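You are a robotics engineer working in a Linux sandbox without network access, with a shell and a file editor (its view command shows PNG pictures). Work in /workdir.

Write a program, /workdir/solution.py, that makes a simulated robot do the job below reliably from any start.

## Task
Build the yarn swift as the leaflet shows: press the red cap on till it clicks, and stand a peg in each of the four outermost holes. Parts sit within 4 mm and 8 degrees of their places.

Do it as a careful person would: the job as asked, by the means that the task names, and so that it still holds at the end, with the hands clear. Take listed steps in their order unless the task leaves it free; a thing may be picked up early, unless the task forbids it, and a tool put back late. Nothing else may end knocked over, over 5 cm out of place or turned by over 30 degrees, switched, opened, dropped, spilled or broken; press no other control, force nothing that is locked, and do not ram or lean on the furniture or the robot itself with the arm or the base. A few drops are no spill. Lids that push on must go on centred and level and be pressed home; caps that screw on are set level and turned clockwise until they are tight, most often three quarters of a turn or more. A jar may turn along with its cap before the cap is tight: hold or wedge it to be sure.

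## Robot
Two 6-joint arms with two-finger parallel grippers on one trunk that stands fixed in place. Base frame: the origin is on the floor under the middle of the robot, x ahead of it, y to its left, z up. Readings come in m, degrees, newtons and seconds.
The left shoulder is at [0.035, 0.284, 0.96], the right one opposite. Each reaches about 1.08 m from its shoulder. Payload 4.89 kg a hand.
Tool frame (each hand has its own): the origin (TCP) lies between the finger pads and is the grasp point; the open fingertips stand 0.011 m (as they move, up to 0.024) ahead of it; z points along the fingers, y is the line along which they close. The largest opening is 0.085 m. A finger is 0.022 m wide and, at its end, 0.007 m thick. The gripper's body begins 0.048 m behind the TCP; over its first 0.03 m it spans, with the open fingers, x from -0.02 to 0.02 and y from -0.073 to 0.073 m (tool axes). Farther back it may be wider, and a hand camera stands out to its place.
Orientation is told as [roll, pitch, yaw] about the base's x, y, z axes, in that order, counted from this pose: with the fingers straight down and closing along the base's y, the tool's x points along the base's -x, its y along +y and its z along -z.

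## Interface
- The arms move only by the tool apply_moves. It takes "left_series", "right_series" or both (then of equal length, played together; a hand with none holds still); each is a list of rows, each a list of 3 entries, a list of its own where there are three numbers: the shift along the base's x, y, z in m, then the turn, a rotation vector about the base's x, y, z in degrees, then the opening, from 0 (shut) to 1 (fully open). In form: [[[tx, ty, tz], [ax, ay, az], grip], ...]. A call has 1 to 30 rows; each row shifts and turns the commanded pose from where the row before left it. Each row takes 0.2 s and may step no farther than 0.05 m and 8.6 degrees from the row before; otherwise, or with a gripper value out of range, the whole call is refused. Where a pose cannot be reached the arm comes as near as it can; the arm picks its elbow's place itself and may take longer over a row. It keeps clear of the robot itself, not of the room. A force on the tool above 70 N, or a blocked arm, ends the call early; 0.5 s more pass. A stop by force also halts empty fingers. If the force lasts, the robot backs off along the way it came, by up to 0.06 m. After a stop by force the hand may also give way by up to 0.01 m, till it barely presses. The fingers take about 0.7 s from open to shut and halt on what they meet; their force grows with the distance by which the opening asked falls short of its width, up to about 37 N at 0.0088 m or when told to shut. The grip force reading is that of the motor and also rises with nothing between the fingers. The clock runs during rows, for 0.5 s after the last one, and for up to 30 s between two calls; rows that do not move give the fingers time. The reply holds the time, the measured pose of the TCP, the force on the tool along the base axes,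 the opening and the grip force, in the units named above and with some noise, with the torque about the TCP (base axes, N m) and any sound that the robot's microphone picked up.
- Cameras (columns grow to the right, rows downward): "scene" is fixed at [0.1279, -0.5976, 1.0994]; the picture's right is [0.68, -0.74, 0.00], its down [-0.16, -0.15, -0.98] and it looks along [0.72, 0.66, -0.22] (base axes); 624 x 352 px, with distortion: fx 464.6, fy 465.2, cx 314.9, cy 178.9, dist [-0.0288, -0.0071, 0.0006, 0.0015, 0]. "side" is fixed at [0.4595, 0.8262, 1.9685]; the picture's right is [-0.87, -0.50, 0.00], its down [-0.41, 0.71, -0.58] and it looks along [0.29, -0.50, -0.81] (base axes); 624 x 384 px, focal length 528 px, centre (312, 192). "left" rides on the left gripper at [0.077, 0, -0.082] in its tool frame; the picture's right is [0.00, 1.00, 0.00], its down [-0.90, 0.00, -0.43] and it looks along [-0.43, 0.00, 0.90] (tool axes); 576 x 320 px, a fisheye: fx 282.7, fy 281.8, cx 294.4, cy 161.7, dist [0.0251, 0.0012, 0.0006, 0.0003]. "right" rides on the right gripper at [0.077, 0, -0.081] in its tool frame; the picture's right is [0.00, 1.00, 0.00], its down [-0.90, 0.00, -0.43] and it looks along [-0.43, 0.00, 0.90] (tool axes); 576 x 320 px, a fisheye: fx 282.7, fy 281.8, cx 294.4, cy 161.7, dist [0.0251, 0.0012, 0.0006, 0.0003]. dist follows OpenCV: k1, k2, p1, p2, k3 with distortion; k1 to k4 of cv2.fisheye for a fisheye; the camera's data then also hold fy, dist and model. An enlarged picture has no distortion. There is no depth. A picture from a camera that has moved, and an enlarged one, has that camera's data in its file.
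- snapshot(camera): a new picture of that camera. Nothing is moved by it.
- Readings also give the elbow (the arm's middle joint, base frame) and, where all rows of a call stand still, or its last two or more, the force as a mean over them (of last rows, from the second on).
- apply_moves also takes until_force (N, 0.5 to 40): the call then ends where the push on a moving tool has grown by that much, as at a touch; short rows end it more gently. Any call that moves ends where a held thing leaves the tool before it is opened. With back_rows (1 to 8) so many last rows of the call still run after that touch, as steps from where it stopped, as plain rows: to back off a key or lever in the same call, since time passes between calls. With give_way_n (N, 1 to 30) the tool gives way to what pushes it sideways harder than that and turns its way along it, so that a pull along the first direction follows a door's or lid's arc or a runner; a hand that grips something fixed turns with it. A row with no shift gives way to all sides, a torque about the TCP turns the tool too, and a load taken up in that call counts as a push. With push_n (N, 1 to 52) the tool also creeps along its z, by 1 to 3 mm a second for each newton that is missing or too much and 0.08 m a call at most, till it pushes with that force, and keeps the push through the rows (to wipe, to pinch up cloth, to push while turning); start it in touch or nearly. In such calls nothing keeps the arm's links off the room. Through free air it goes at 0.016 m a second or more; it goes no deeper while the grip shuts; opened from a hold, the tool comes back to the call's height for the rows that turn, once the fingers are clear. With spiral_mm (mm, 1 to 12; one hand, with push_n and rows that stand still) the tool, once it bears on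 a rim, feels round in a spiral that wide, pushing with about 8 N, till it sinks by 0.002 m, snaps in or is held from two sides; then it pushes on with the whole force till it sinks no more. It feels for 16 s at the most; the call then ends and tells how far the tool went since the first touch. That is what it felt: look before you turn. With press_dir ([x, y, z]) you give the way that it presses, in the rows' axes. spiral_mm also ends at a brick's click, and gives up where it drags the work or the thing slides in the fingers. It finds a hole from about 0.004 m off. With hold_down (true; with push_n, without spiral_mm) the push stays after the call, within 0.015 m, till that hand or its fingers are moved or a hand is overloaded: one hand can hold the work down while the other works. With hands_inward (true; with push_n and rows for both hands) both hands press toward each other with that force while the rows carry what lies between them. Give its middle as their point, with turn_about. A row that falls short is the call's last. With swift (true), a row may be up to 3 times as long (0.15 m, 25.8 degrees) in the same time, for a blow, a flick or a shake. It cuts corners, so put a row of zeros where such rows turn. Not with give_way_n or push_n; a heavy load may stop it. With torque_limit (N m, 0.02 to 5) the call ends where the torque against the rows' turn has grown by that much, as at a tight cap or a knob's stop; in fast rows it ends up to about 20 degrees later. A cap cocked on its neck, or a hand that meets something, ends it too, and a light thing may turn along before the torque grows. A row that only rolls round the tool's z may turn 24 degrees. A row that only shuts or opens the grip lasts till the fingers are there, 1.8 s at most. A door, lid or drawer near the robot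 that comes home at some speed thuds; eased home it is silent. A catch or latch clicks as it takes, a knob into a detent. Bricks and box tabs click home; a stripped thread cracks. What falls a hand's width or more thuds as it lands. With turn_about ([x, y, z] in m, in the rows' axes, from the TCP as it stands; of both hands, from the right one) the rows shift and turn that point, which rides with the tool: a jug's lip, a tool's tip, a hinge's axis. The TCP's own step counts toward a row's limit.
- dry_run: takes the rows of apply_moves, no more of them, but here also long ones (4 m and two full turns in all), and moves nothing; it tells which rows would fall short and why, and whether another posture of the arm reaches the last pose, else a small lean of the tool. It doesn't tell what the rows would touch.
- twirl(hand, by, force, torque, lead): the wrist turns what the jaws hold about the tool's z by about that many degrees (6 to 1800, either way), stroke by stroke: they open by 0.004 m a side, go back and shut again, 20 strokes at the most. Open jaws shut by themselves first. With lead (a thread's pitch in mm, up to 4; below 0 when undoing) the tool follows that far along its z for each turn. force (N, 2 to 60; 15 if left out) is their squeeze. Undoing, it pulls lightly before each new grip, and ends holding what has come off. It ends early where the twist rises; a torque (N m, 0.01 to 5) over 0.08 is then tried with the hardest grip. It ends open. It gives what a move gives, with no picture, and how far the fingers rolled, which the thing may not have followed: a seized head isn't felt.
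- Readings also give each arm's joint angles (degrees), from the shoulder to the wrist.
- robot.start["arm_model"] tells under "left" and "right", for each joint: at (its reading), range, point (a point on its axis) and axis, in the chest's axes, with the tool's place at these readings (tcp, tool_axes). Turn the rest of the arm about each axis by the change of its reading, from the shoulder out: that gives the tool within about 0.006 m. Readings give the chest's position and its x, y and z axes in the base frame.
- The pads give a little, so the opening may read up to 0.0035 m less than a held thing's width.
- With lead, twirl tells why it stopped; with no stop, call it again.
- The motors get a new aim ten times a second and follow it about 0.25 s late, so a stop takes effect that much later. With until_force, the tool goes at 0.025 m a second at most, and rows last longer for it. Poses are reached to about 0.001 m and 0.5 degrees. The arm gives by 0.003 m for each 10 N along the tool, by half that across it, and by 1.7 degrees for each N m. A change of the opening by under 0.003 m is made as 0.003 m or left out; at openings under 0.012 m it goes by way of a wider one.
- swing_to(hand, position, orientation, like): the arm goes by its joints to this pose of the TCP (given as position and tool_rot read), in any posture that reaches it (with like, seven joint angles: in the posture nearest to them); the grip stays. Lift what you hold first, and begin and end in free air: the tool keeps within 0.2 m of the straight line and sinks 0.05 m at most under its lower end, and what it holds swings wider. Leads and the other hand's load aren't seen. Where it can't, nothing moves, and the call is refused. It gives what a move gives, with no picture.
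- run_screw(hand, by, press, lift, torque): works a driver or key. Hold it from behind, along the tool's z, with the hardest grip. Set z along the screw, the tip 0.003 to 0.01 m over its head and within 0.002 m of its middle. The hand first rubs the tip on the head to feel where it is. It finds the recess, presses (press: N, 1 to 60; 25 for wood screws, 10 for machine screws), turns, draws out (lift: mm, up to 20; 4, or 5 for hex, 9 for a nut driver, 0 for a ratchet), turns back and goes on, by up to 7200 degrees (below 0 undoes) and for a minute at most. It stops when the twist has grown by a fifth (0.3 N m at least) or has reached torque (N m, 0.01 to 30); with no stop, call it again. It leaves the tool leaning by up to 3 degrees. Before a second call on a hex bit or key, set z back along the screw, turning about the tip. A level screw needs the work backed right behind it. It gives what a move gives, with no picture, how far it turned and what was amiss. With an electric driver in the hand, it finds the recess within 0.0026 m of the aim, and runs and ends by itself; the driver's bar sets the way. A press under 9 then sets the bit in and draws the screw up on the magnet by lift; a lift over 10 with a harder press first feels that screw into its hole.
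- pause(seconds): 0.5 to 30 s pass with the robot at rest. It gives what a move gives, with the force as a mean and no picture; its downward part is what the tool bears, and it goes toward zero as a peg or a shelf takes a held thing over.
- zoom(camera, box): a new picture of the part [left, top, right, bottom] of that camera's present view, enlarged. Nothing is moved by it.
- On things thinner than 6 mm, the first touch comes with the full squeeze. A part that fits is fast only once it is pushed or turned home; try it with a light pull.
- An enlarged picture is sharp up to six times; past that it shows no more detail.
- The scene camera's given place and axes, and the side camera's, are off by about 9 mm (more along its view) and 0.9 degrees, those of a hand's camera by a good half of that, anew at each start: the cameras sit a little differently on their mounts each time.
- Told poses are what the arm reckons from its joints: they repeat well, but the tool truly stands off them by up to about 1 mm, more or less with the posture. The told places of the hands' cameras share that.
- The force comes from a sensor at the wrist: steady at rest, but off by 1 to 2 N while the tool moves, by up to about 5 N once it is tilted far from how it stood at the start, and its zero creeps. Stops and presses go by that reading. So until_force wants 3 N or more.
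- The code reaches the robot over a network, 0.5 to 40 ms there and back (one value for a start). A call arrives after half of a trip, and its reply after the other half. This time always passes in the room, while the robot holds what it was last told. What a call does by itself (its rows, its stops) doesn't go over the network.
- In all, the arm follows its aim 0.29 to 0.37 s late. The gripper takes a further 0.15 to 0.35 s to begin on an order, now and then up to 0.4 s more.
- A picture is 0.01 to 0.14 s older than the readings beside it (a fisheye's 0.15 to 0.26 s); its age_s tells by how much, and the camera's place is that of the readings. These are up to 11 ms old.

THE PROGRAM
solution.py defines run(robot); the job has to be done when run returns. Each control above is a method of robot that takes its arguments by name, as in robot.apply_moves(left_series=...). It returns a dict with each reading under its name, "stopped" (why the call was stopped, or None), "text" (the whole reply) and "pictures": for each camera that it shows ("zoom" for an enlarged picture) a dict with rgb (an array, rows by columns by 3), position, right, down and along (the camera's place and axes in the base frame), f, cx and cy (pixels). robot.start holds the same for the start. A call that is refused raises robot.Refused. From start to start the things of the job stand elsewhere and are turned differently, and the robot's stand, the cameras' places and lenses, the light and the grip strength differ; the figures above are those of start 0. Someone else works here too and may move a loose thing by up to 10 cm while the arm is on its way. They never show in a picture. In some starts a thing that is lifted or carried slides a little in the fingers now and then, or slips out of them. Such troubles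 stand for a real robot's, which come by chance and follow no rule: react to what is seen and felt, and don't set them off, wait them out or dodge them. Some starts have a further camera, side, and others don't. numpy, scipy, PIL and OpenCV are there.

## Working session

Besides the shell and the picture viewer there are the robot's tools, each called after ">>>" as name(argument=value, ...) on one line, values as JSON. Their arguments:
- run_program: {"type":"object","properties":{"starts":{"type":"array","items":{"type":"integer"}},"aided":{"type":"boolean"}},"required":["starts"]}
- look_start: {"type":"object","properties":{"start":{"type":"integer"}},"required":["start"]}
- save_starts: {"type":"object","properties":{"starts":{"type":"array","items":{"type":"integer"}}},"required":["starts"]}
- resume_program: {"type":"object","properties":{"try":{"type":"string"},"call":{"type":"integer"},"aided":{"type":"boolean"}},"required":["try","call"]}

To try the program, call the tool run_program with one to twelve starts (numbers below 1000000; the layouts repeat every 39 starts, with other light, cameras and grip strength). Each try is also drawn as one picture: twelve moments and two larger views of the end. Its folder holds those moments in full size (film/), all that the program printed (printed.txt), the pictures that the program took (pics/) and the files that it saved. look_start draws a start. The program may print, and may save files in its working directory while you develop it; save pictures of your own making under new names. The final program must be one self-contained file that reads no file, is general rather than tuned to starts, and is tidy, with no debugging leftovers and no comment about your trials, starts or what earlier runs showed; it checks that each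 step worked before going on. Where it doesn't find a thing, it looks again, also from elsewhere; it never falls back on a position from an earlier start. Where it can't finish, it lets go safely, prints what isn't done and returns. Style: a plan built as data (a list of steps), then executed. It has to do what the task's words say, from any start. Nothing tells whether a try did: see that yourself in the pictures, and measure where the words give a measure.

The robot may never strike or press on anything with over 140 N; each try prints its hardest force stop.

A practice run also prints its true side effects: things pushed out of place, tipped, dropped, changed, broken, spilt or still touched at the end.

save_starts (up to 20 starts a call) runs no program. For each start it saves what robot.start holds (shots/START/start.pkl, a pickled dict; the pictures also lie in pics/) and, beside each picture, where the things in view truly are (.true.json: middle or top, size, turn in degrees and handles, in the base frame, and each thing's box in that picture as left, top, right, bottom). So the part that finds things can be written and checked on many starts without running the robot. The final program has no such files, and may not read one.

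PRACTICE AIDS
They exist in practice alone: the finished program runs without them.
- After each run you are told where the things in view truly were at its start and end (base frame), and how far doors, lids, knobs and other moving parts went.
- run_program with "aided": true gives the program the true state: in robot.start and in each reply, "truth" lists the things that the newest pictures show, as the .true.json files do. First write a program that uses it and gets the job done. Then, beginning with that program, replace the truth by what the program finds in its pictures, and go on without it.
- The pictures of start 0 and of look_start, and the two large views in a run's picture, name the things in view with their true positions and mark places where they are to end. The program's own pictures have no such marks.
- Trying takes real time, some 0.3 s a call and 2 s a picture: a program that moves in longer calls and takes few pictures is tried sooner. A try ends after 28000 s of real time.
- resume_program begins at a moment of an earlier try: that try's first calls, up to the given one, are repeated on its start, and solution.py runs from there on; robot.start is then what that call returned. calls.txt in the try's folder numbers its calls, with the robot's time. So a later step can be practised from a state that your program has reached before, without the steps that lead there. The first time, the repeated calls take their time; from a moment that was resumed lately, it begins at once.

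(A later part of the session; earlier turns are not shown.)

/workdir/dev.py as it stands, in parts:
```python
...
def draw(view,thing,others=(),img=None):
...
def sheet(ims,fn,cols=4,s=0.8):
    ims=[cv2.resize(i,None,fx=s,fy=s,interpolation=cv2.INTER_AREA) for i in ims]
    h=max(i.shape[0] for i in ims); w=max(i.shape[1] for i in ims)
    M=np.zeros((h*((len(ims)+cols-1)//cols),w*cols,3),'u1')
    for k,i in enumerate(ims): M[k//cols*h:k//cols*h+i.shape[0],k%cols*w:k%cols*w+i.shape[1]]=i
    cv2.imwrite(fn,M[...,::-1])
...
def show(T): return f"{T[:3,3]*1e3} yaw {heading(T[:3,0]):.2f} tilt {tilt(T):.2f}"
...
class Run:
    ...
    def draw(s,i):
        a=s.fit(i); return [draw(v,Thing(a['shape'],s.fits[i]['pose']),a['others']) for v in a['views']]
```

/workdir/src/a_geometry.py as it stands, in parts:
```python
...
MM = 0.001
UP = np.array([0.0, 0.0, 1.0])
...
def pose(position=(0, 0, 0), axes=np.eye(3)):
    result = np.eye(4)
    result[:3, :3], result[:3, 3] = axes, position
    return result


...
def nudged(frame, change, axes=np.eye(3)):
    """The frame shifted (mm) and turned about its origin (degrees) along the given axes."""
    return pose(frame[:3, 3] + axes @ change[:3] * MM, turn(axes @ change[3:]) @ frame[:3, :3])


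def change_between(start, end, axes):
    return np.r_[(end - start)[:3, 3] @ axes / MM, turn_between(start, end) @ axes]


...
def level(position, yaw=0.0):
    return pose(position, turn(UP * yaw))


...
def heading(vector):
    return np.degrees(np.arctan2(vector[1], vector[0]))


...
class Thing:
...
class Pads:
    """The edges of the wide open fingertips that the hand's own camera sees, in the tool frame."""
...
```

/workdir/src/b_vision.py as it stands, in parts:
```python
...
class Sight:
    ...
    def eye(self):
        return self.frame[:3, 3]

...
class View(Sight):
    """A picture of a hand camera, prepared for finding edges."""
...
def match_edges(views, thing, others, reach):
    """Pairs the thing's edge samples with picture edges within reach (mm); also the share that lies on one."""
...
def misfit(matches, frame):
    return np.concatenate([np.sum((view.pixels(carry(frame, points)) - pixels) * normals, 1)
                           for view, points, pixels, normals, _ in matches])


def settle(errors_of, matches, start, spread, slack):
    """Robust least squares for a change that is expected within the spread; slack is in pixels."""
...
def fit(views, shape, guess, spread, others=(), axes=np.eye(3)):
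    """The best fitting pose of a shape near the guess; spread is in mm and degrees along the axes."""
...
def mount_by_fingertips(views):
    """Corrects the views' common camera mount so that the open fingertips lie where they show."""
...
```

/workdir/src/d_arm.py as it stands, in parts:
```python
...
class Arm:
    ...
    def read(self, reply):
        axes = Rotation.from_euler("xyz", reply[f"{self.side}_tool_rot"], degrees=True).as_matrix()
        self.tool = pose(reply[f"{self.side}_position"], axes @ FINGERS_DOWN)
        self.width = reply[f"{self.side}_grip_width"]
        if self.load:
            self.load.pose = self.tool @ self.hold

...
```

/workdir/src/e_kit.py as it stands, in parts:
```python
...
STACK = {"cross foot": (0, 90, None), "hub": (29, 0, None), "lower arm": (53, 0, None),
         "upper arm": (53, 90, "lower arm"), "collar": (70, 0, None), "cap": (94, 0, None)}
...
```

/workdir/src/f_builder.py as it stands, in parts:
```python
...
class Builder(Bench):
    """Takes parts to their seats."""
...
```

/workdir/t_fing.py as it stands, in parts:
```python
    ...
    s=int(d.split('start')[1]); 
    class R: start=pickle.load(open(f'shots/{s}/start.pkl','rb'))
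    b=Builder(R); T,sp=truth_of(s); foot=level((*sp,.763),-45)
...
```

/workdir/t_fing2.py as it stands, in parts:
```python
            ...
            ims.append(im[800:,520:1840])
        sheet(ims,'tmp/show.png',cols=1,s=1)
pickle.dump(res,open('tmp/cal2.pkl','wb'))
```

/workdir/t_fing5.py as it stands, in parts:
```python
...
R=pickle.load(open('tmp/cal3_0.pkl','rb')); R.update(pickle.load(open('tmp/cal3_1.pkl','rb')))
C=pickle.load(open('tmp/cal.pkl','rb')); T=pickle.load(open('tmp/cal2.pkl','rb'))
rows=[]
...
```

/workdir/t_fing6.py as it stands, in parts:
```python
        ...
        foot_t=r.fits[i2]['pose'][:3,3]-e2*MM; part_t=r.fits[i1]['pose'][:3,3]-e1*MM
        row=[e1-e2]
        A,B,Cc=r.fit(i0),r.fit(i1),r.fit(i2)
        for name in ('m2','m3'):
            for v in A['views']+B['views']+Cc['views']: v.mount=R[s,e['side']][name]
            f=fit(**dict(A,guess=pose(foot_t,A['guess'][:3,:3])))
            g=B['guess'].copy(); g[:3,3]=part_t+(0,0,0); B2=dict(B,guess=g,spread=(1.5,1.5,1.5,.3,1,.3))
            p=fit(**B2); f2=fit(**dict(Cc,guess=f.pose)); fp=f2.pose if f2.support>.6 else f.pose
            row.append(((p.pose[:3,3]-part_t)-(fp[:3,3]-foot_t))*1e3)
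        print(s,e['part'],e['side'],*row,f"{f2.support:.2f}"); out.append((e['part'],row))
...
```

```bash
cd /workdir && python3 - <<'E'
import re,glob,numpy as np
for d in sorted(glob.glob('runs/012_*')):
    L=open(d+'/debug.txt').read().split('\n')
    for i,l in enumerate(L):
        m=re.search(r'TRANSFER (.*?) (left|right)',l)
        if m: part=m[1]
        m=re.search(r'THREAD \[([^\]]*)\]',l)
        if m: tool=np.array(m[1].split(),float)
        if 'spiral_mm' in l:
            g=lambda l:(np.round(np.array(re.search(r'\} \[([^\]]*)\]',l)[1].split(),float)-tool,1),re.search(r'F (\[[^\]]*\])',l)[1])
            t=lambda l:float(l[1:7])
            print(d[-2:],part[:5],*g(L[i-1]),'->',*g(l),f"{t(l)-t(L[i-1]):.0f}s",re.sub(r'.*w [\d.]+ ','',l)[:95].replace('the commanded pose is now the measured one',''))
E
```

```text
10 lower [ 0.3  0.2 46.1] [-0.8, 1.4, -0.3] -> [-0.6  0.6 -1.6] [-0.4, 0.9, 0.7] 5s (left hand): it sank and bears again, or is held from two sides; the commanded pose is now the 
11 lower [-0.8  0.3 45.8] [-1.0, 1.5, -0.5] -> [-0.2  1.  -1.1] [0.2, 0.0, 1.1] 5s (left hand): it sank and bears again, or is held from two sides; the commanded pose is now the 
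11 upper [ 0.1 -0.2  8.3] [-0.7, 0.3, 1.2] -> [-1.6 -0.5 -1. ] [0.1, 1.3, 0.8] 5s (left hand): it sank and bears again, or is held from two sides; the commanded pose is now the 
12 lower [ 0.5 -0.5 46.6] [0.3, 0.5, -0.5] -> [-0.3 -0.8 -6.7] [4.0, 2.1, 4.9] 20s ['the left tool went since the first touch: [-0.0005, -0.001, -0.0062]']
12 upper [0.2 0.4 7.4] [0.1, -1.9, 0.2] -> [-1.6  0.4 -3.7] [-0.1, -1.3, 0.3] 7s (left hand): it sank and bears again, or is held from two sides; the commanded pose is now the 
13 lower [-0.2  0.3 47.8] [-0.5, -0.1, 1.0] -> [-0.4  0.4  1. ] [0.5, -1.1, 1.4] 6s (left hand): it sank and bears again, or is held from two sides; the commanded pose is now the 
13 upper [-0.1  0.7  9.2] [-0.1, -0.7, 0.9] -> [ 2.1 -0.6 -0. ] [-0.7, -1.5, 0.5] 6s (left hand): it sank and bears again, or is held from two sides; the commanded pose is now the 
14 cross [ 0.   0.6 12.5] [0.4, -0.5, 0.1] -> [-1.1  1.  -0.2] [0.5, -0.1, 0.6] 4s (left hand): it sank and bears again, or is held from two sides; the commanded pose is now the 
14 upper [ 1.2 -0.3 37. ] [0.2, 0.0, -0.9] -> [ 0.5 -0.9 -2.8] [0.5, 1.0, 1.2] 5s (left hand): it sank and bears again, or is held from two sides; the commanded pose is now the 
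15 cross [ 0.6  0.3 12.6] [-0.4, -0.2, 1.1] -> [-0.2  0.5 -0.3] [-1.4, -0.3, 0.5] 4s (left hand): it sank and bears again, or is held from two sides; the commanded pose is now the 
15 upper [-0.1 -0.9  8.7] [-0.3, 0.3, 0.7] -> [-0.7 -0.5 -1.2] [1.1, 0.5, 1.0] 3s (left hand): it sank and bears again, or is held from two sides; the commanded pose is now the 
16 cross [ 0.1  0.3 12.5] [0.3, 0.7, -0.3] -> [-1.1 -0.6 -0.4] [-0.2, -0.1, 0.1] 4s (left hand): it sank and bears again, or is held from two sides; the commanded pose is now the 
16 hub [ 1.  -0.6  7.1] [-1.2, -0.2, 0.6] -> [1.4 2.  7. ] [-9.1, 3.1, 8.7] 17s ['the left tool went since the first touch: [0.0006, 0.0028, 0.0]']
16 lower [-0.2  0.2 46.6] [-1.0, 1.0, 0.3] -> [-0.6  0.6  0.3] [-0.8, -0.1, -0.1] 5s (left hand): it sank and bears again, or is held from two sides; the commanded pose is now the 
17 lower [-0.1 -0.5 45.5] [-0.7, 0.2, -0.7] -> [ 1.1  1.5 -1.1] [-5.8, -3.0, 7.7] 20s ['the left tool went since the first touch: [0.0009, 0.0018, -0.0012]']
17 upper [ 0.5 -0.2  8.5] [0.4, -1.0, 1.2] -> [ 1.9 -0.8 -0.9] [0.9, -1.3, 1.4] 5s (left hand): it sank and bears again, or is held from two sides; the commanded pose is now the 
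19 upper [ 0.8 -0.2  8.3] [-0.1, 0.5, 3.1] -> [ 0.1 -0.4 -1.4] [0.2, -0.2, 3.1] 3s (left hand): it sank and bears again, or is held from two sides; the commanded pose is now the 
t8 cross [ 0.2 -0.1 12.4] [1.3, 0.5, 0.4] -> [-0.8  0.6 -0. ] [1.6, 0.3, 1.1] 4s (left hand): it sank and bears again, or is held from two sides; the commanded pose is now the 
t8 upper [ 0.7 -0.2 18.3] [0.7, -0.1, 1.2] -> [-0.7  1.3  0.2] [0.3, 0.1, 1.0] 5s (left hand): it sank and bears again, or is held from two sides; the commanded pose is now the 
t9 cross [ 0.5 -0.  12.5] [0.1, 0.2, -1.9] -> [-0.7  0.8 -0.4] [-0.7, 0.2, 0.2] 4s (left hand): it sank and bears again, or is held from two sides; the commanded pose is now the 
t9 lower [ 1.2  0.9 45.6] [0.1, 0.6, -0.8] -> [ 1.4  0.1 -2.5] [-1.3, 7.5, 5.8] 20s ['the left tool went since the first touch: [0.0005, -0.0005, -0.0022]']
```

```bash
cd /workdir && cat > solution.py <<'E'
def run(robot):
    for side in ("left","right"):
        robot.zoom(camera=side, box=[150,190,440,320])
        robot.snapshot(camera=side)
E
```

```text
(no output)
```

>>> run_program(starts=[8,9,10,11,12,13,14,15,16,17], aided=true)

```text
start 8: the program ran to its end; ended at 0 s after 4 calls; force stops 0; side effects: none; picture: runs/015_start8/film.png
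truly, at the start (base frame, m): cross foot middle [0.756, 0.207, 0.762], turned -176.0 degrees; swift hub middle [0.891, -0.182, 0.764], turned 38.0 degrees; brass collar middle [0.663, -0.279, 0.757], turned 90.0 degrees; swift arm middle [0.85, 0.313, 0.768], turned 0.0 degrees; swift arm middle [0.85, 0.377, 0.768], turned 0.0 degrees; yarn peg middle [0.825, -0.23, 0.803], turned -90.0 degrees; yarn peg middle [0.825, -0.28, 0.803], turned -90.0 degrees; yarn peg middle [0.825, -0.33, 0.803], turned -90.0 degrees; yarn peg middle [0.825, -0.38, 0.803], turned -90.0 degrees; spindle cap middle [0.779, -0.186, 0.76], turned 78.0 degrees
truly, at the end (base frame, m): cross foot middle [0.756, 0.207, 0.762], turned -176.0 degrees; swift hub middle [0.891, -0.182, 0.764], turned 38.0 degrees; brass collar middle [0.663, -0.279, 0.757], turned 90.0 degrees; swift arm middle [0.85, 0.313, 0.768], turned 0.0 degrees; swift arm middle [0.85, 0.377, 0.768], turned 0.0 degrees; yarn peg middle [0.825, -0.23, 0.803], turned -90.0 degrees; yarn peg middle [0.825, -0.28, 0.803], turned -90.0 degrees; yarn peg middle [0.825, -0.33, 0.803], turned -90.0 degrees; yarn peg middle [0.825, -0.38, 0.803], turned -90.0 degrees; spindle cap middle [0.779, -0.186, 0.76], turned 78.0 degrees

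start 9: the program ran to its end; ended at 0 s after 4 calls; force stops 0; side effects: none; picture: runs/015_start9/film.png
truly, at the start (base frame, m): cross foot middle [0.796, 0.211, 0.763], turned -169.0 degrees; swift hub middle [0.685, -0.309, 0.764], turned -112.0 degrees; brass collar middle [0.639, -0.185, 0.753], turned 48.0 degrees; swift arm middle [0.85, 0.363, 0.768], turned 0.0 degrees; swift arm middle [0.85, 0.427, 0.768], turned 0.0 degrees; yarn peg middle [0.825, -0.18, 0.803], turned -90.0 degrees; yarn peg middle [0.825, -0.23, 0.803], turned -90.0 degrees; yarn peg middle [0.825, -0.28, 0.803], turned -90.0 degrees; yarn peg middle [0.825, -0.33, 0.803], turned -90.0 degrees; spindle cap middle [0.899, -0.188, 0.76], turned -22.0 degrees
truly, at the end (base frame, m): cross foot middle [0.796, 0.211, 0.763], turned -169.0 degrees; swift hub middle [0.685, -0.309, 0.764], turned -112.0 degrees; brass collar middle [0.639, -0.185, 0.753], turned 48.0 degrees; swift arm middle [0.85, 0.363, 0.768], turned 0.0 degrees; swift arm middle [0.85, 0.427, 0.768], turned 0.0 degrees; yarn peg middle [0.825, -0.18, 0.803], turned -90.0 degrees; yarn peg middle [0.825, -0.23, 0.803], turned -90.0 degrees; yarn peg middle [0.825, -0.28, 0.803], turned -90.0 degrees; yarn peg middle [0.825, -0.33, 0.803], turned -90.0 degrees; spindle cap middle [0.899, -0.188, 0.76], turned -22.0 degrees

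start 10: the program ran to its end; ended at 0 s after 4 calls; force stops 0; side effects: none; picture: runs/015_start10/film.png
truly, at the start (base frame, m): cross foot middle [0.871, 0.233, 0.763], turned 162.0 degrees; swift hub middle [0.766, -0.136, 0.764], turned 61.0 degrees; brass collar middle [0.686, -0.082, 0.757], turned -178.0 degrees; swift arm middle [0.85, 0.363, 0.768], turned 0.0 degrees; swift arm middle [0.85, 0.427, 0.768], turned 0.0 degrees; yarn peg middle [0.825, -0.18, 0.803], turned -90.0 degrees; yarn peg middle [0.825, -0.23, 0.803], turned -90.0 degrees; yarn peg middle [0.825, -0.28, 0.803], turned -90.0 degrees; yarn peg middle [0.825, -0.33, 0.803], turned -90.0 degrees; spindle cap middle [0.929, -0.264, 0.76], turned -123.0 degrees
truly, at the end (base frame, m): cross foot middle [0.871, 0.233, 0.763], turned 162.0 degrees; swift hub middle [0.766, -0.136, 0.764], turned 61.0 degrees; brass collar middle [0.686, -0.082, 0.757], turned -178.0 degrees; swift arm middle [0.85, 0.363, 0.768], turned 0.0 degrees; swift arm middle [0.85, 0.427, 0.768], turned 0.0 degrees; yarn peg middle [0.825, -0.18, 0.803], turned -90.0 degrees; yarn peg middle [0.825, -0.23, 0.803], turned -90.0 degrees; yarn peg middle [0.825, -0.28, 0.803], turned -90.0 degrees; yarn peg middle [0.825, -0.33, 0.803], turned -90.0 degrees; spindle cap middle [0.929, -0.264, 0.76], turned -123.0 degrees

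start 11: the program ran to its end; ended at 0 s after 4 calls; force stops 0; side effects: none; picture: runs/015_start11/film.png
truly, at the start (base frame, m): cross foot middle [0.906, 0.249, 0.763], turned -1.0 degrees; swift hub middle [0.884, -0.355, 0.764], turned -65.0 degrees; brass collar middle [0.923, -0.263, 0.757], turned -128.0 degrees; swift arm middle [0.85, 0.363, 0.768], turned 0.0 degrees; swift arm middle [0.85, 0.427, 0.768], turned 0.0 degrees; yarn peg middle [0.825, -0.18, 0.803], turned -90.0 degrees; yarn peg middle [0.825, -0.23, 0.803], turned -90.0 degrees; yarn peg middle [0.825, -0.28, 0.803], turned -90.0 degrees; yarn peg middle [0.825, -0.33, 0.803], turned -90.0 degrees; spindle cap middle [0.909, -0.204, 0.76], turned 125.0 degrees; spindle foot middle [0.835, 0.045, 0.802], turned -45.0 degrees; yarn swift project board middle [0.84, 0.045, 0.753], turned -90.0 degrees
truly, at the end (base frame, m): cross foot middle [0.906, 0.249, 0.763], turned -1.0 degrees; swift hub middle [0.884, -0.355, 0.764], turned -65.0 degrees; brass collar middle [0.923, -0.263, 0.757], turned -128.0 degrees; swift arm middle [0.85, 0.363, 0.768], turned 0.0 degrees; swift arm middle [0.85, 0.427, 0.768], turned 0.0 degrees; yarn peg middle [0.825, -0.18, 0.803], turned -90.0 degrees; yarn peg middle [0.825, -0.23, 0.803], turned -90.0 degrees; yarn peg middle [0.825, -0.28, 0.803], turned -90.0 degrees; yarn peg middle [0.825, -0.33, 0.803], turned -90.0 degrees; spindle cap middle [0.909, -0.204, 0.76], turned 125.0 degrees; spindle foot middle [0.835, 0.045, 0.802], turned -45.0 degrees; yarn swift project board middle [0.84, 0.045, 0.753], turned -90.0 degrees

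start 12: the program ran to its end; ended at 0 s after 4 calls; force stops 0; side effects: none; picture: runs/015_start12/film.png
truly, at the start (base frame, m): cross foot middle [0.825, 0.185, 0.763], turned 0.0 degrees; swift hub middle [0.887, -0.425, 0.764], turned -51.0 degrees; brass collar middle [0.912, -0.318, 0.757], turned -81.0 degrees; swift arm middle [0.85, 0.263, 0.768], turned 0.0 degrees; swift arm middle [0.85, 0.327, 0.768], turned 0.0 degrees; yarn peg middle [0.825, -0.28, 0.803], turned -90.0 degrees; yarn peg middle [0.825, -0.33, 0.803], turned -90.0 degrees; yarn peg middle [0.825, -0.38, 0.803], turned -90.0 degrees; yarn peg middle [0.825, -0.43, 0.803], turned -90.0 degrees; spindle cap middle [0.75, -0.206, 0.76], turned 34.0 degrees; spindle foot middle [0.835, -0.055, 0.802], turned -45.0 degrees; yarn swift project board middle [0.84, -0.055, 0.753], turned -90.0 degrees
truly, at the end (base frame, m): cross foot middle [0.825, 0.185, 0.763], turned 0.0 degrees; swift hub middle [0.887, -0.425, 0.764], turned -51.0 degrees; brass collar middle [0.912, -0.318, 0.757], turned -81.0 degrees; swift arm middle [0.85, 0.263, 0.768], turned 0.0 degrees; swift arm middle [0.85, 0.327, 0.768], turned 0.0 degrees; yarn peg middle [0.825, -0.28, 0.803], turned -90.0 degrees; yarn peg middle [0.825, -0.33, 0.803], turned -90.0 degrees; yarn peg middle [0.825, -0.38, 0.803], turned -90.0 degrees; yarn peg middle [0.825, -0.43, 0.803], turned -90.0 degrees; spindle cap middle [0.75, -0.206, 0.76], turned 34.0 degrees; spindle foot middle [0.835, -0.055, 0.802], turned -45.0 degrees; yarn swift project board middle [0.84, -0.055, 0.753], turned -90.0 degrees

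start 13: the program ran to its end; ended at 0 s after 4 calls; force stops 0; side effects: none; picture: runs/015_start13/film.png
truly, at the start (base frame, m): cross foot middle [0.802, 0.161, 0.762], turned -9.0 degrees; swift hub middle [0.965, -0.346, 0.764], turned -4.0 degrees; brass collar middle [0.867, -0.432, 0.757], turned -159.0 degrees; swift arm middle [0.9, 0.313, 0.768], turned 0.0 degrees; swift arm middle [0.9, 0.377, 0.768], turned 0.0 degrees; yarn peg middle [0.875, -0.23, 0.803], turned -90.0 degrees; yarn peg middle [0.875, -0.28, 0.803], turned -90.0 degrees; yarn peg middle [0.875, -0.33, 0.803], turned -90.0 degrees; yarn peg middle [0.875, -0.38, 0.803], turned -90.0 degrees; spindle cap middle [0.811, -0.16, 0.76], turned -80.0 degrees
truly, at the end (base frame, m): cross foot middle [0.802, 0.161, 0.762], turned -9.0 degrees; swift hub middle [0.965, -0.346, 0.764], turned -4.0 degrees; brass collar middle [0.867, -0.432, 0.757], turned -159.0 degrees; swift arm middle [0.9, 0.313, 0.768], turned 0.0 degrees; swift arm middle [0.9, 0.377, 0.768], turned 0.0 degrees; yarn peg middle [0.875, -0.23, 0.803], turned -90.0 degrees; yarn peg middle [0.875, -0.28, 0.803], turned -90.0 degrees; yarn peg middle [0.875, -0.33, 0.803], turned -90.0 degrees; yarn peg middle [0.875, -0.38, 0.803], turned -90.0 degrees; spindle cap middle [0.811, -0.16, 0.76], turned -80.0 degrees

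start 14: the program ran to its end; ended at 0 s after 4 calls; force stops 0; side effects: none; picture: runs/015_start14/film.png
truly, at the start (base frame, m): cross foot middle [0.876, 0.276, 0.763], turned 12.0 degrees; swift hub middle [0.832, -0.389, 0.764], turned 129.0 degrees; brass collar middle [0.874, -0.286, 0.757], turned 165.0 degrees; swift arm middle [0.85, 0.363, 0.768], turned 0.0 degrees; swift arm middle [0.85, 0.427, 0.768], turned 0.0 degrees; yarn peg middle [0.825, -0.18, 0.803], turned -90.0 degrees; yarn peg middle [0.825, -0.23, 0.803], turned -90.0 degrees; yarn peg middle [0.825, -0.28, 0.803], turned -90.0 degrees; yarn peg middle [0.825, -0.33, 0.803], turned -90.0 degrees; spindle cap middle [0.708, -0.096, 0.76], turned -107.0 degrees; spindle foot middle [0.835, 0.045, 0.802], turned -45.0 degrees; yarn swift project board middle [0.84, 0.045, 0.753], turned -90.0 degrees
truly, at the end (base frame, m): cross foot middle [0.876, 0.276, 0.763], turned 12.0 degrees; swift hub middle [0.832, -0.389, 0.764], turned 129.0 degrees; brass collar middle [0.874, -0.286, 0.757], turned 165.0 degrees; swift arm middle [0.85, 0.363, 0.768], turned 0.0 degrees; swift arm middle [0.85, 0.427, 0.768], turned 0.0 degrees; yarn peg middle [0.825, -0.18, 0.803], turned -90.0 degrees; yarn peg middle [0.825, -0.23, 0.803], turned -90.0 degrees; yarn peg middle [0.825, -0.28, 0.803], turned -90.0 degrees; yarn peg middle [0.825, -0.33, 0.803], turned -90.0 degrees; spindle cap middle [0.708, -0.096, 0.76], turned -107.0 degrees; spindle foot middle [0.835, 0.045, 0.802], turned -45.0 degrees; yarn swift project board middle [0.84, 0.045, 0.753], turned -90.0 degrees

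start 15: the program ran to its end; ended at 0 s after 4 calls; force stops 0; side effects: none; picture: runs/015_start15/film.png
truly, at the start (base frame, m): cross foot middle [0.762, 0.24, 0.763], turned 169.0 degrees; swift hub middle [0.638, -0.253, 0.761], turned 142.0 degrees; brass collar middle [0.714, -0.119, 0.757], turned -42.0 degrees; swift arm middle [0.85, 0.363, 0.768], turned 0.0 degrees; swift arm middle [0.85, 0.427, 0.768], turned 0.0 degrees; yarn peg middle [0.825, -0.18, 0.803], turned -90.0 degrees; yarn peg middle [0.825, -0.23, 0.803], turned -90.0 degrees; yarn peg middle [0.825, -0.28, 0.803], turned -90.0 degrees; yarn peg middle [0.825, -0.33, 0.803], turned -90.0 degrees; spindle cap middle [0.797, -0.107, 0.76], turned 89.0 degrees
truly, at the end (base frame, m): cross foot middle [0.762, 0.24, 0.763], turned 169.0 degrees; swift hub middle [0.638, -0.253, 0.761], turned 142.0 degrees; brass collar middle [0.714, -0.119, 0.757], turned -42.0 degrees; swift arm middle [0.85, 0.363, 0.768], turned 0.0 degrees; swift arm middle [0.85, 0.427, 0.768], turned 0.0 degrees; yarn peg middle [0.825, -0.18, 0.803], turned -90.0 degrees; yarn peg middle [0.825, -0.23, 0.803], turned -90.0 degrees; yarn peg middle [0.825, -0.28, 0.803], turned -90.0 degrees; yarn peg middle [0.825, -0.33, 0.803], turned -90.0 degrees; spindle cap middle [0.797, -0.107, 0.76], turned 89.0 degrees

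start 16: the program ran to its end; ended at 0 s after 4 calls; force stops 0; side effects: none; picture: runs/015_start16/film.png
truly, at the start (base frame, m): cross foot middle [0.929, 0.245, 0.763], turned 178.0 degrees; swift hub middle [0.747, -0.101, 0.764], turned -49.0 degrees; brass collar middle [0.724, -0.026, 0.757], turned -51.0 degrees; swift arm middle [0.9, 0.413, 0.768], turned 0.0 degrees; swift arm middle [0.9, 0.477, 0.768], turned 0.0 degrees; yarn peg middle [0.875, -0.13, 0.803], turned -90.0 degrees; yarn peg middle [0.875, -0.18, 0.803], turned -90.0 degrees; yarn peg middle [0.875, -0.23, 0.803], turned -90.0 degrees; yarn peg middle [0.875, -0.28, 0.803], turned -90.0 degrees; spindle cap middle [0.937, -0.086, 0.76], turned -31.0 degrees; spindle foot middle [0.885, 0.095, 0.802], turned -45.0 degrees; yarn swift project board middle [0.89, 0.095, 0.753], turned -90.0 degrees
truly, at the end (base frame, m): cross foot middle [0.929, 0.245, 0.763], turned 178.0 degrees; swift hub middle [0.747, -0.101, 0.764], turned -49.0 degrees; brass collar middle [0.724, -0.026, 0.757], turned -51.0 degrees; swift arm middle [0.9, 0.413, 0.768], turned 0.0 degrees; swift arm middle [0.9, 0.477, 0.768], turned 0.0 degrees; yarn peg middle [0.875, -0.13, 0.803], turned -90.0 degrees; yarn peg middle [0.875, -0.18, 0.803], turned -90.0 degrees; yarn peg middle [0.875, -0.23, 0.803], turned -90.0 degrees; yarn peg middle [0.875, -0.28, 0.803], turned -90.0 degrees; spindle cap middle [0.937, -0.086, 0.76], turned -31.0 degrees; spindle foot middle [0.885, 0.095, 0.802], turned -45.0 degrees; yarn swift project board middle [0.89, 0.095, 0.753], turned -90.0 degrees

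start 17: the program ran to its end; ended at 0 s after 4 calls; force stops 0; side effects: none; picture: runs/015_start17/film.png
truly, at the start (base frame, m): cross foot middle [0.66, -0.003, 0.763], turned -100.0 degrees; swift hub middle [0.662, -0.295, 0.764], turned -112.0 degrees; brass collar middle [0.927, -0.232, 0.757], turned 33.0 degrees; swift arm middle [0.85, 0.363, 0.768], turned 0.0 degrees; swift arm middle [0.85, 0.427, 0.768], turned 0.0 degrees; yarn peg middle [0.825, -0.18, 0.803], turned -90.0 degrees; yarn peg middle [0.825, -0.23, 0.803], turned -90.0 degrees; yarn peg middle [0.825, -0.28, 0.803], turned -90.0 degrees; yarn peg middle [0.825, -0.33, 0.803], turned -90.0 degrees; spindle cap middle [0.778, -0.347, 0.76], turned 69.0 degrees; spindle foot middle [0.835, 0.045, 0.802], turned -45.0 degrees
truly, at the end (base frame, m): cross foot middle [0.66, -0.003, 0.763], turned -100.0 degrees; swift hub middle [0.662, -0.295, 0.764], turned -112.0 degrees; brass collar middle [0.927, -0.232, 0.757], turned 33.0 degrees; swift arm middle [0.85, 0.363, 0.768], turned 0.0 degrees; swift arm middle [0.85, 0.427, 0.768], turned 0.0 degrees; yarn peg middle [0.825, -0.18, 0.803], turned -90.0 degrees; yarn peg middle [0.825, -0.23, 0.803], turned -90.0 degrees; yarn peg middle [0.825, -0.28, 0.803], turned -90.0 degrees; yarn peg middle [0.825, -0.33, 0.803], turned -90.0 degrees; spindle cap middle [0.778, -0.347, 0.76], turned 69.0 degrees; spindle foot middle [0.835, 0.045, 0.802], turned -45.0 degrees
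```

```bash
cd /workdir && cat > t_fing7.py <<'E'
exec(open('dev.py').read())
T=pickle.load(open('tmp/cal2.pkl','rb')); rows=[]
def load(f):
    L=json.load(open(f)); L['rgb']=np.array(Image.open(f[:-5]+'.png').convert('RGB')); return L
for s in range(8,18):
    class R: start=pickle.load(open(f'shots/{s}/start.pkl','rb'))
    b=Builder(R); F=[f for f in sorted(glob.glob(f'runs/015_start{s}/pics/*.json')) if 'true' not in f and '/000' not in f]
    for arm,fs in zip(b.arms,(F[:2],F[2:])):
        ms=[]
        for f in fs:
            mount=np.eye(4); v=View(load(f),mount,arm.tool,.085,None); mount_by_fingertips([v])
            for reach in (.6,.4):
                M,sup=match_edges([v],Thing(Pads(),v.tool),[],reach)
                def err(ch):
                    mount[:]=nudged(np.eye(4),ch); return misfit(M,v.tool)
                ch=settle(err,M,change_between(np.eye(4),mount,np.eye(3)),np.array([8,8,8,2,2,2]),.3*v.lens['f']/282); e=err(ch)
            ms.append((mount.copy(),sup,np.std(e[M[0][4]>0]),v))
        t=T[s,arm.side]['mount']
        rows.append([change_between(t,m[0],np.eye(3)) for m in ms]+[change_between(ms[0][0],ms[1][0],np.eye(3))])
        print(s,arm.side,[f"{m[1]:.2f} {m[2]:.2f}" for m in ms],rows[-1][2])
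print(np.mean(rows,0)); print(np.std(rows,0)); v=ms[0][3]; print({k:x for k,x in v.lens.items() if k!='rgb'},v.lens['rgb'].shape)
sheet([draw(v,Thing(Pads(),v.tool))],'tmp/show.png',1,1.5)
E
python3 t_fing7.py
```

```text
8 left ['1.00 0.20', '1.00 0.19'] [-0.37  0.16  0.13  0.05  0.16 -0.11]
8 right ['1.00 0.25', '1.00 0.11'] [-0.08  0.1   0.15  0.03  0.05 -0.02]
9 left ['0.98 0.27', '0.98 0.18'] [-0.19  0.01  0.18 -0.01  0.1  -0.07]
9 right ['0.98 0.19', '0.99 0.14'] [-0.3   0.12  0.15  0.06  0.14 -0.09]
10 left ['1.00 0.14', '1.00 0.08'] [-0.39  0.06  0.11  0.02  0.17 -0.09]
10 right ['1.00 0.34', '1.00 0.11'] [ 0.6   0.21  0.19  0.05 -0.23  0.07]
11 left ['0.97 0.27', '0.98 0.18'] [-0.36 -0.1   0.2  -0.1   0.15 -0.11]
11 right ['1.00 0.16', '1.00 0.09'] [-0.   -0.14  0.35 -0.12  0.03  0.01]
12 left ['1.00 0.21', '1.00 0.11'] [-0.18  0.15  0.12  0.05  0.09 -0.06]
12 right ['1.00 0.09', '0.99 0.13'] [-0.44 -0.14  0.25 -0.1   0.19 -0.1 ]
13 left ['0.99 0.17', '1.00 0.22'] [-0.4   0.17  0.21  0.14  0.12 -0.19]
13 right ['1.00 0.15', '1.00 0.09'] [-0.14  0.05  0.16 -0.01  0.07 -0.05]
14 left ['0.97 0.12', '0.97 0.24'] [-0.53  0.13  0.08  0.12  0.22 -0.12]
14 right ['1.00 0.23', '1.00 0.09'] [-0.01  0.02  0.15 -0.01  0.02 -0.01]
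15 left ['1.00 0.13', '1.00 0.09'] [-0.14  0.04  0.18  0.01  0.12 -0.06]
15 right ['1.00 0.18', '1.00 0.10'] [-0.01  0.09  0.16  0.01  0.04  0.  ]
16 left ['0.97 0.21', '0.98 0.26'] [-0.22  0.02  0.19 -0.    0.1  -0.07]
16 right ['0.99 0.24', '1.00 0.11'] [-0.09  0.16  0.12  0.08  0.05 -0.05]
17 left ['1.00 0.19', '1.00 0.13'] [-0.27  0.18 -0.01  0.07  0.13 -0.06]
17 right ['1.00 0.23', '1.00 0.09'] [-0.22  0.05  0.15 -0.01  0.1  -0.07]
[[-0.09 -0.12 -0.01 -0.    0.01  0.01]
 [-0.28 -0.06  0.15  0.01  0.1  -0.05]
 [-0.19  0.07  0.16  0.02  0.09 -0.06]]
[[0.92 1.37 0.46 0.19 0.17 0.07]
 [0.81 1.38 0.48 0.21 0.13 0.07]
 [0.23 0.1  0.07 0.07 0.09 0.06]]
{'position': [0.5842, -0.3903, 1.1786], 'right': [-0.0007, 1.0, -0.0031], 'down': [0.9028, 0.002, 0.4302], 'along': [0.4302, -0.0025, -0.9028], 'f': 458.8, 'cx': 286.4, 'cy': 106.9, 'age_s': 0.242} (576, 576, 3)
```

View /workdir/tmp/show.png

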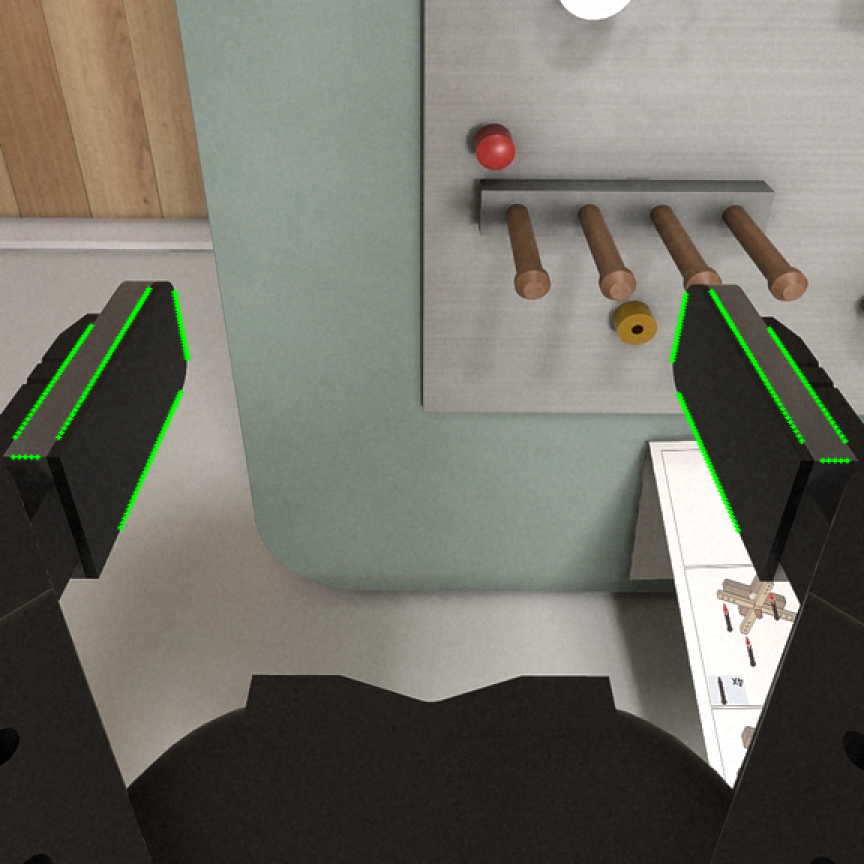

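```bash
cd /workdir && python3 - <<'E'
s=open('t_fing6.py').read()
s=s.replace("for name in ('m2','m3'):","for name,lev,sp in (('m3',0,None),('m3',1,None),('m3',1,(1.5,1.5,.5,.05,.05,.15))):")
s=s.replace("guess=pose(foot_t,A['guess'][:3,:3])","guess=level(foot_t,heading(A['guess'][:3,0])) if lev else pose(foot_t,A['guess'][:3,:3])")
s=s.replace("f2=fit(**dict(Cc,guess=f.pose))","f2=fit(**dict(Cc,guess=level(f.pose[:3,3],heading(f.pose[:3,0])) if lev else f.pose,spread=sp or Cc['spread']))")
s=s.replace("row.append(((p.pose[:3,3]-part_t)-(fp[:3,3]-foot_t))*1e3)","h=STACK[e['part']][0]*MM*(fp[:3,2]-UP); row.append(((p.pose[:3,3]-part_t)-(fp[:3,3]+h-foot_t))*1e3)")
s=s.replace("row=[e1-e2]","row=[e1-e2-STACK[e['part']][0]*(r.fits[i2]['pose'][:3,2]-UP)]")
open('t_fing6.py','w').write(s)
open('t_rel.py','w').write('''import pickle,numpy as np
np.set_printoptions(precision=2,suppress=True)
o=pickle.load(open('/workdir/tmp/rel0.pkl','rb'))+pickle.load(open('/workdir/tmp/rel1.pkl','rb'))
for n in ('cross foot','hub','lower arm','upper arm','collar','cap',''):
    a=np.array([r for p,r in o if p.startswith(n)]); lat=np.linalg.norm(a[...,:2],axis=2)
    print(n,len(a),'rms lat',np.sqrt((lat**2).mean(0)),'max',lat.max(0),'rms z',np.sqrt((a[...,2]**2).mean(0)),'mean',a[:,-1].mean(0))
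''')
E
export OMP_NUM_THREADS=1; python3 t_fing6.py 0 > tmp/a.txt & python3 t_fing6.py 1 > tmp/b.txt; wait; python3 t_rel.py; grep -h -E "arm|cap" tmp/a.txt tmp/b.txt | sort -k2 | cut -c1-140
```

```text
cross foot 12 rms lat [0.52 0.54 0.55 0.55] max [0.9  0.84 0.92 0.89] rms z [0.57 0.41 0.41 0.35] mean [ 0.25 -0.06 -0.19]
hub 12 rms lat [0.77 0.72 0.73 0.78] max [1.3  1.23 1.29 1.29] rms z [0.8  0.63 0.63 0.6 ] mean [ 0.13 -0.01  0.05]
lower arm 12 rms lat [1.44 1.03 1.12 0.89] max [2.23 1.79 1.98 1.52] rms z [0.63 0.63 0.63 0.63] mean [-0.18 -0.46  0.08]
upper arm 12 rms lat [0.62 1.07 0.98 0.89] max [1.06 2.02 1.94 1.8 ] rms z [0.65 0.69 0.74 0.65] mean [-0.11 -0.1   0.01]
collar 12 rms lat [0.57 0.62 0.52 0.58] max [1.05 1.09 0.88 1.02] rms z [0.64 0.38 0.39 0.36] mean [-0.05  0.16  0.03]
cap 12 rms lat [0.85 1.16 1.17 1.14] max [1.73 1.82 1.72 1.72] rms z [0.79 0.33 0.35 0.32] mean [-0.16 -0.03 -0.06]
 72 rms lat [0.85 0.89 0.88 0.83] max [2.23 2.02 1.98 1.8 ] rms z [0.69 0.53 0.55 0.51] mean [-0.02 -0.08 -0.01]
18 cap left [ 0.24  0.62 -0.98] [-1.31  0.62  0.59] [-1.19  0.97  0.63] [-1.15  0.97  0.6 ] 0.61
14 cap left [ 0.51 -0.34 -0.14] [ 0.68 -0.48 -0.34] [ 0.7  -0.48 -0.36] [ 0.47 -0.41 -0.08] 0.65
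15 cap left [-0.99 -0.31 -0.03] [-0.55 -0.45 -0.55] [-0.02 -1.01 -0.5 ] [-0.02 -1.01 -0.5 ] 0.59
13 cap left [-1.4   1.02  1.43] [-0.28  0.66  0.28] [-0.3   0.64  0.28] [-0.29  0.64  0.27] 0.71
9 cap right [ 0.07  0.91 -1.17] [-0.59  1.56 -0.07] [-0.73  1.34 -0.16] [-0.73  1.34 -0.16] 0.45
11 cap right [ 0.22 -0.3   0.63] [ 0.92 -0.21  0.19] [ 0.85 -0.27  0.18] [ 0.85 -0.27  0.18] 0.43
17 cap right [ 0.4  -0.03  0.09] [ 1.17 -0.2  -0.3 ] [ 1.07 -0.12 -0.24] [ 1.07 -0.12 -0.24] 0.56
16 cap right [ 0.42 -0.02 -1.29] [-1.22 -0.8   0.2 ] [-1.2  -0.78  0.19] [-1.08 -0.72  0.05] 0.61
8 cap right [ 1.16 -0.32 -0.93] [ 1.75 -0.5  -0.18] [ 1.6  -0.64 -0.23] [ 1.6  -0.64 -0.23] 0.44
12 cap right [-0.04  0.3  -0.21] [-0.74  0.36  0.14] [-0.77  0.25  0.17] [-0.77  0.25  0.17] 0.23
19 cap right [-0.12 -0.66  0.09] [-0.75  0.11 -0.5 ] [-0.93 -0.18 -0.59] [-0.93 -0.18 -0.59] 0.00
10 cap right [-0.61  0.07  0.33] [-0.8  -0.17 -0.13] [-0.97 -0.26 -0.13] [-0.97 -0.26 -0.13] 0.57
15 lower arm left [ 0.01 -0.91  0.73] [ 0.04 -1.28  0.02] [-0.02 -1.27  0.01] [-0.02 -1.27  0.01] 0.00
9 lower arm left [ 1.12  1.67 -0.4 ] [-0.85  0.24 -0.62] [ 0.72  1.85 -0.66] [-0.95  0.16 -0.63] 0.07
17 lower arm left [-0.39  0.92  0.59] [-0.06  0.51  1.32] [-0.07  0.53  1.35] [-0.07  0.53  1.35] 0.00
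19 lower arm left [-0.53  0.2   0.19] [-0.19 -0.5  -0.13] [-0.32 -0.57 -0.14] [-0.32 -0.57 -0.14] 0.00
18 lower arm left [-0.6   1.14  0.46] [0.12 0.7  0.61] [0.01 0.59 0.57] [0.01 0.59 0.57] 0.00
10 lower arm left [-0.85  0.07  0.58] [-0.16 -0.5  -0.01] [-0.21 -0.56 -0.01] [-0.21 -0.56 -0.01] 0.00
11 lower arm left [-0.88  2.04 -0.09] [ 0.56 -0.24  1.04] [ 0.54 -0.28  1.04] [ 0.54 -0.28  1.04] 0.00
14 lower arm left [-1.09 -0.33  0.15] [-0.51 -1.47 -0.55] [-0.47 -1.45 -0.55] [-0.47 -1.45 -0.55] 0.00
13 lower arm left [-1.24 -0.14  1.3 ] [ 0.15 -0.97 -0.58] [ 0.13 -0.99 -0.6 ] [ 0.13 -0.99 -0.6 ] 0.00
12 lower arm left [-1.33  0.66  0.29] [-0.54 -0.36 -0.07] [-0.56 -0.39 -0.1 ] [-0.56 -0.39 -0.1 ] 0.00
16 lower arm left [-1.49 -0.08  0.39] [-0.42 -1.15 -0.53] [-0.35 -1.08 -0.51] [-0.35 -1.08 -0.51] 0.00
8 lower arm left [1.85 0.85 1.11] [1.37 1.14 0.51] [1.28 1.04 0.44] [ 0.07 -0.18  0.46] 0.00
12 upper arm left [ 0.15  0.03 -0.98] [-0.02  0.24 -0.75] [ 0.07  0.17 -0.79] [ 0.29 -0.28 -0.59] 0.86
19 upper arm left [ 0.7  -0.33 -0.27] [ 0.02  2.02 -0.46] [-0.18  1.77 -0.51] [-0.15  1.8  -0.54] 0.82
17 upper arm left [-0.12 -0.53 -0.52] [-1.72  0.69  0.2 ] [-1.89  0.44  0.24] [-0.71 -0.73  0.36] 0.74
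18 upper arm left [-0.24 -0.12  1.25] [ 0.32 -0.16  0.87] [-0.32 -0.06  1.3 ] [-0.18 -0.14  1.2 ] 0.69
11 upper arm left [-0.25 -0.33 -0.85] [ 0.08 -0.47 -0.82] [ 0.07 -0.51 -0.81] [ 0.24 -0.65 -0.9 ] 0.77
9 upper arm left [-0.33 -0.46  0.75] [-0.37 -0.69  0.93] [-0.41 -0.74  0.89] [-0.37 -0.75  0.83] 0.69
16 upper arm left [-0.34 -0.54 -0.48] [-0.16 -0.1  -1.08] [-0.02 -0.04 -1.06] [-0.09 -0.55 -0.68] 0.62
15 upper arm left [-0.49 -0.94  0.53] [-0.12 -0.83 -0.03] [-0.23 -0.8  -0.03] [-0.26 -0.88  0.09] 0.85
10 upper arm left [-0.72  0.08  0.27] [-0.69  0.34 -0.08] [-0.77  0.31 -0.06] [-0.77  0.18  0.09] 0.66
14 upper arm left [-0.79 -0.18  0.33] [-1.12  0.78 -0.44] [-0.54  0.19 -0.44] [-0.31 -0.3  -0.1 ] 0.71
13 upper arm left [0.19 0.01 0.15] [ 0.63  1.22 -0.46] [ 0.6   1.14 -0.48] [ 0.58  1.12 -0.46] 0.93
8 upper arm left [0.46 0.34 0.41] [-0.03  0.18  1.  ] [-0.06  0.04  0.99] [ 0.4  -0.06  0.84] 0.78
```

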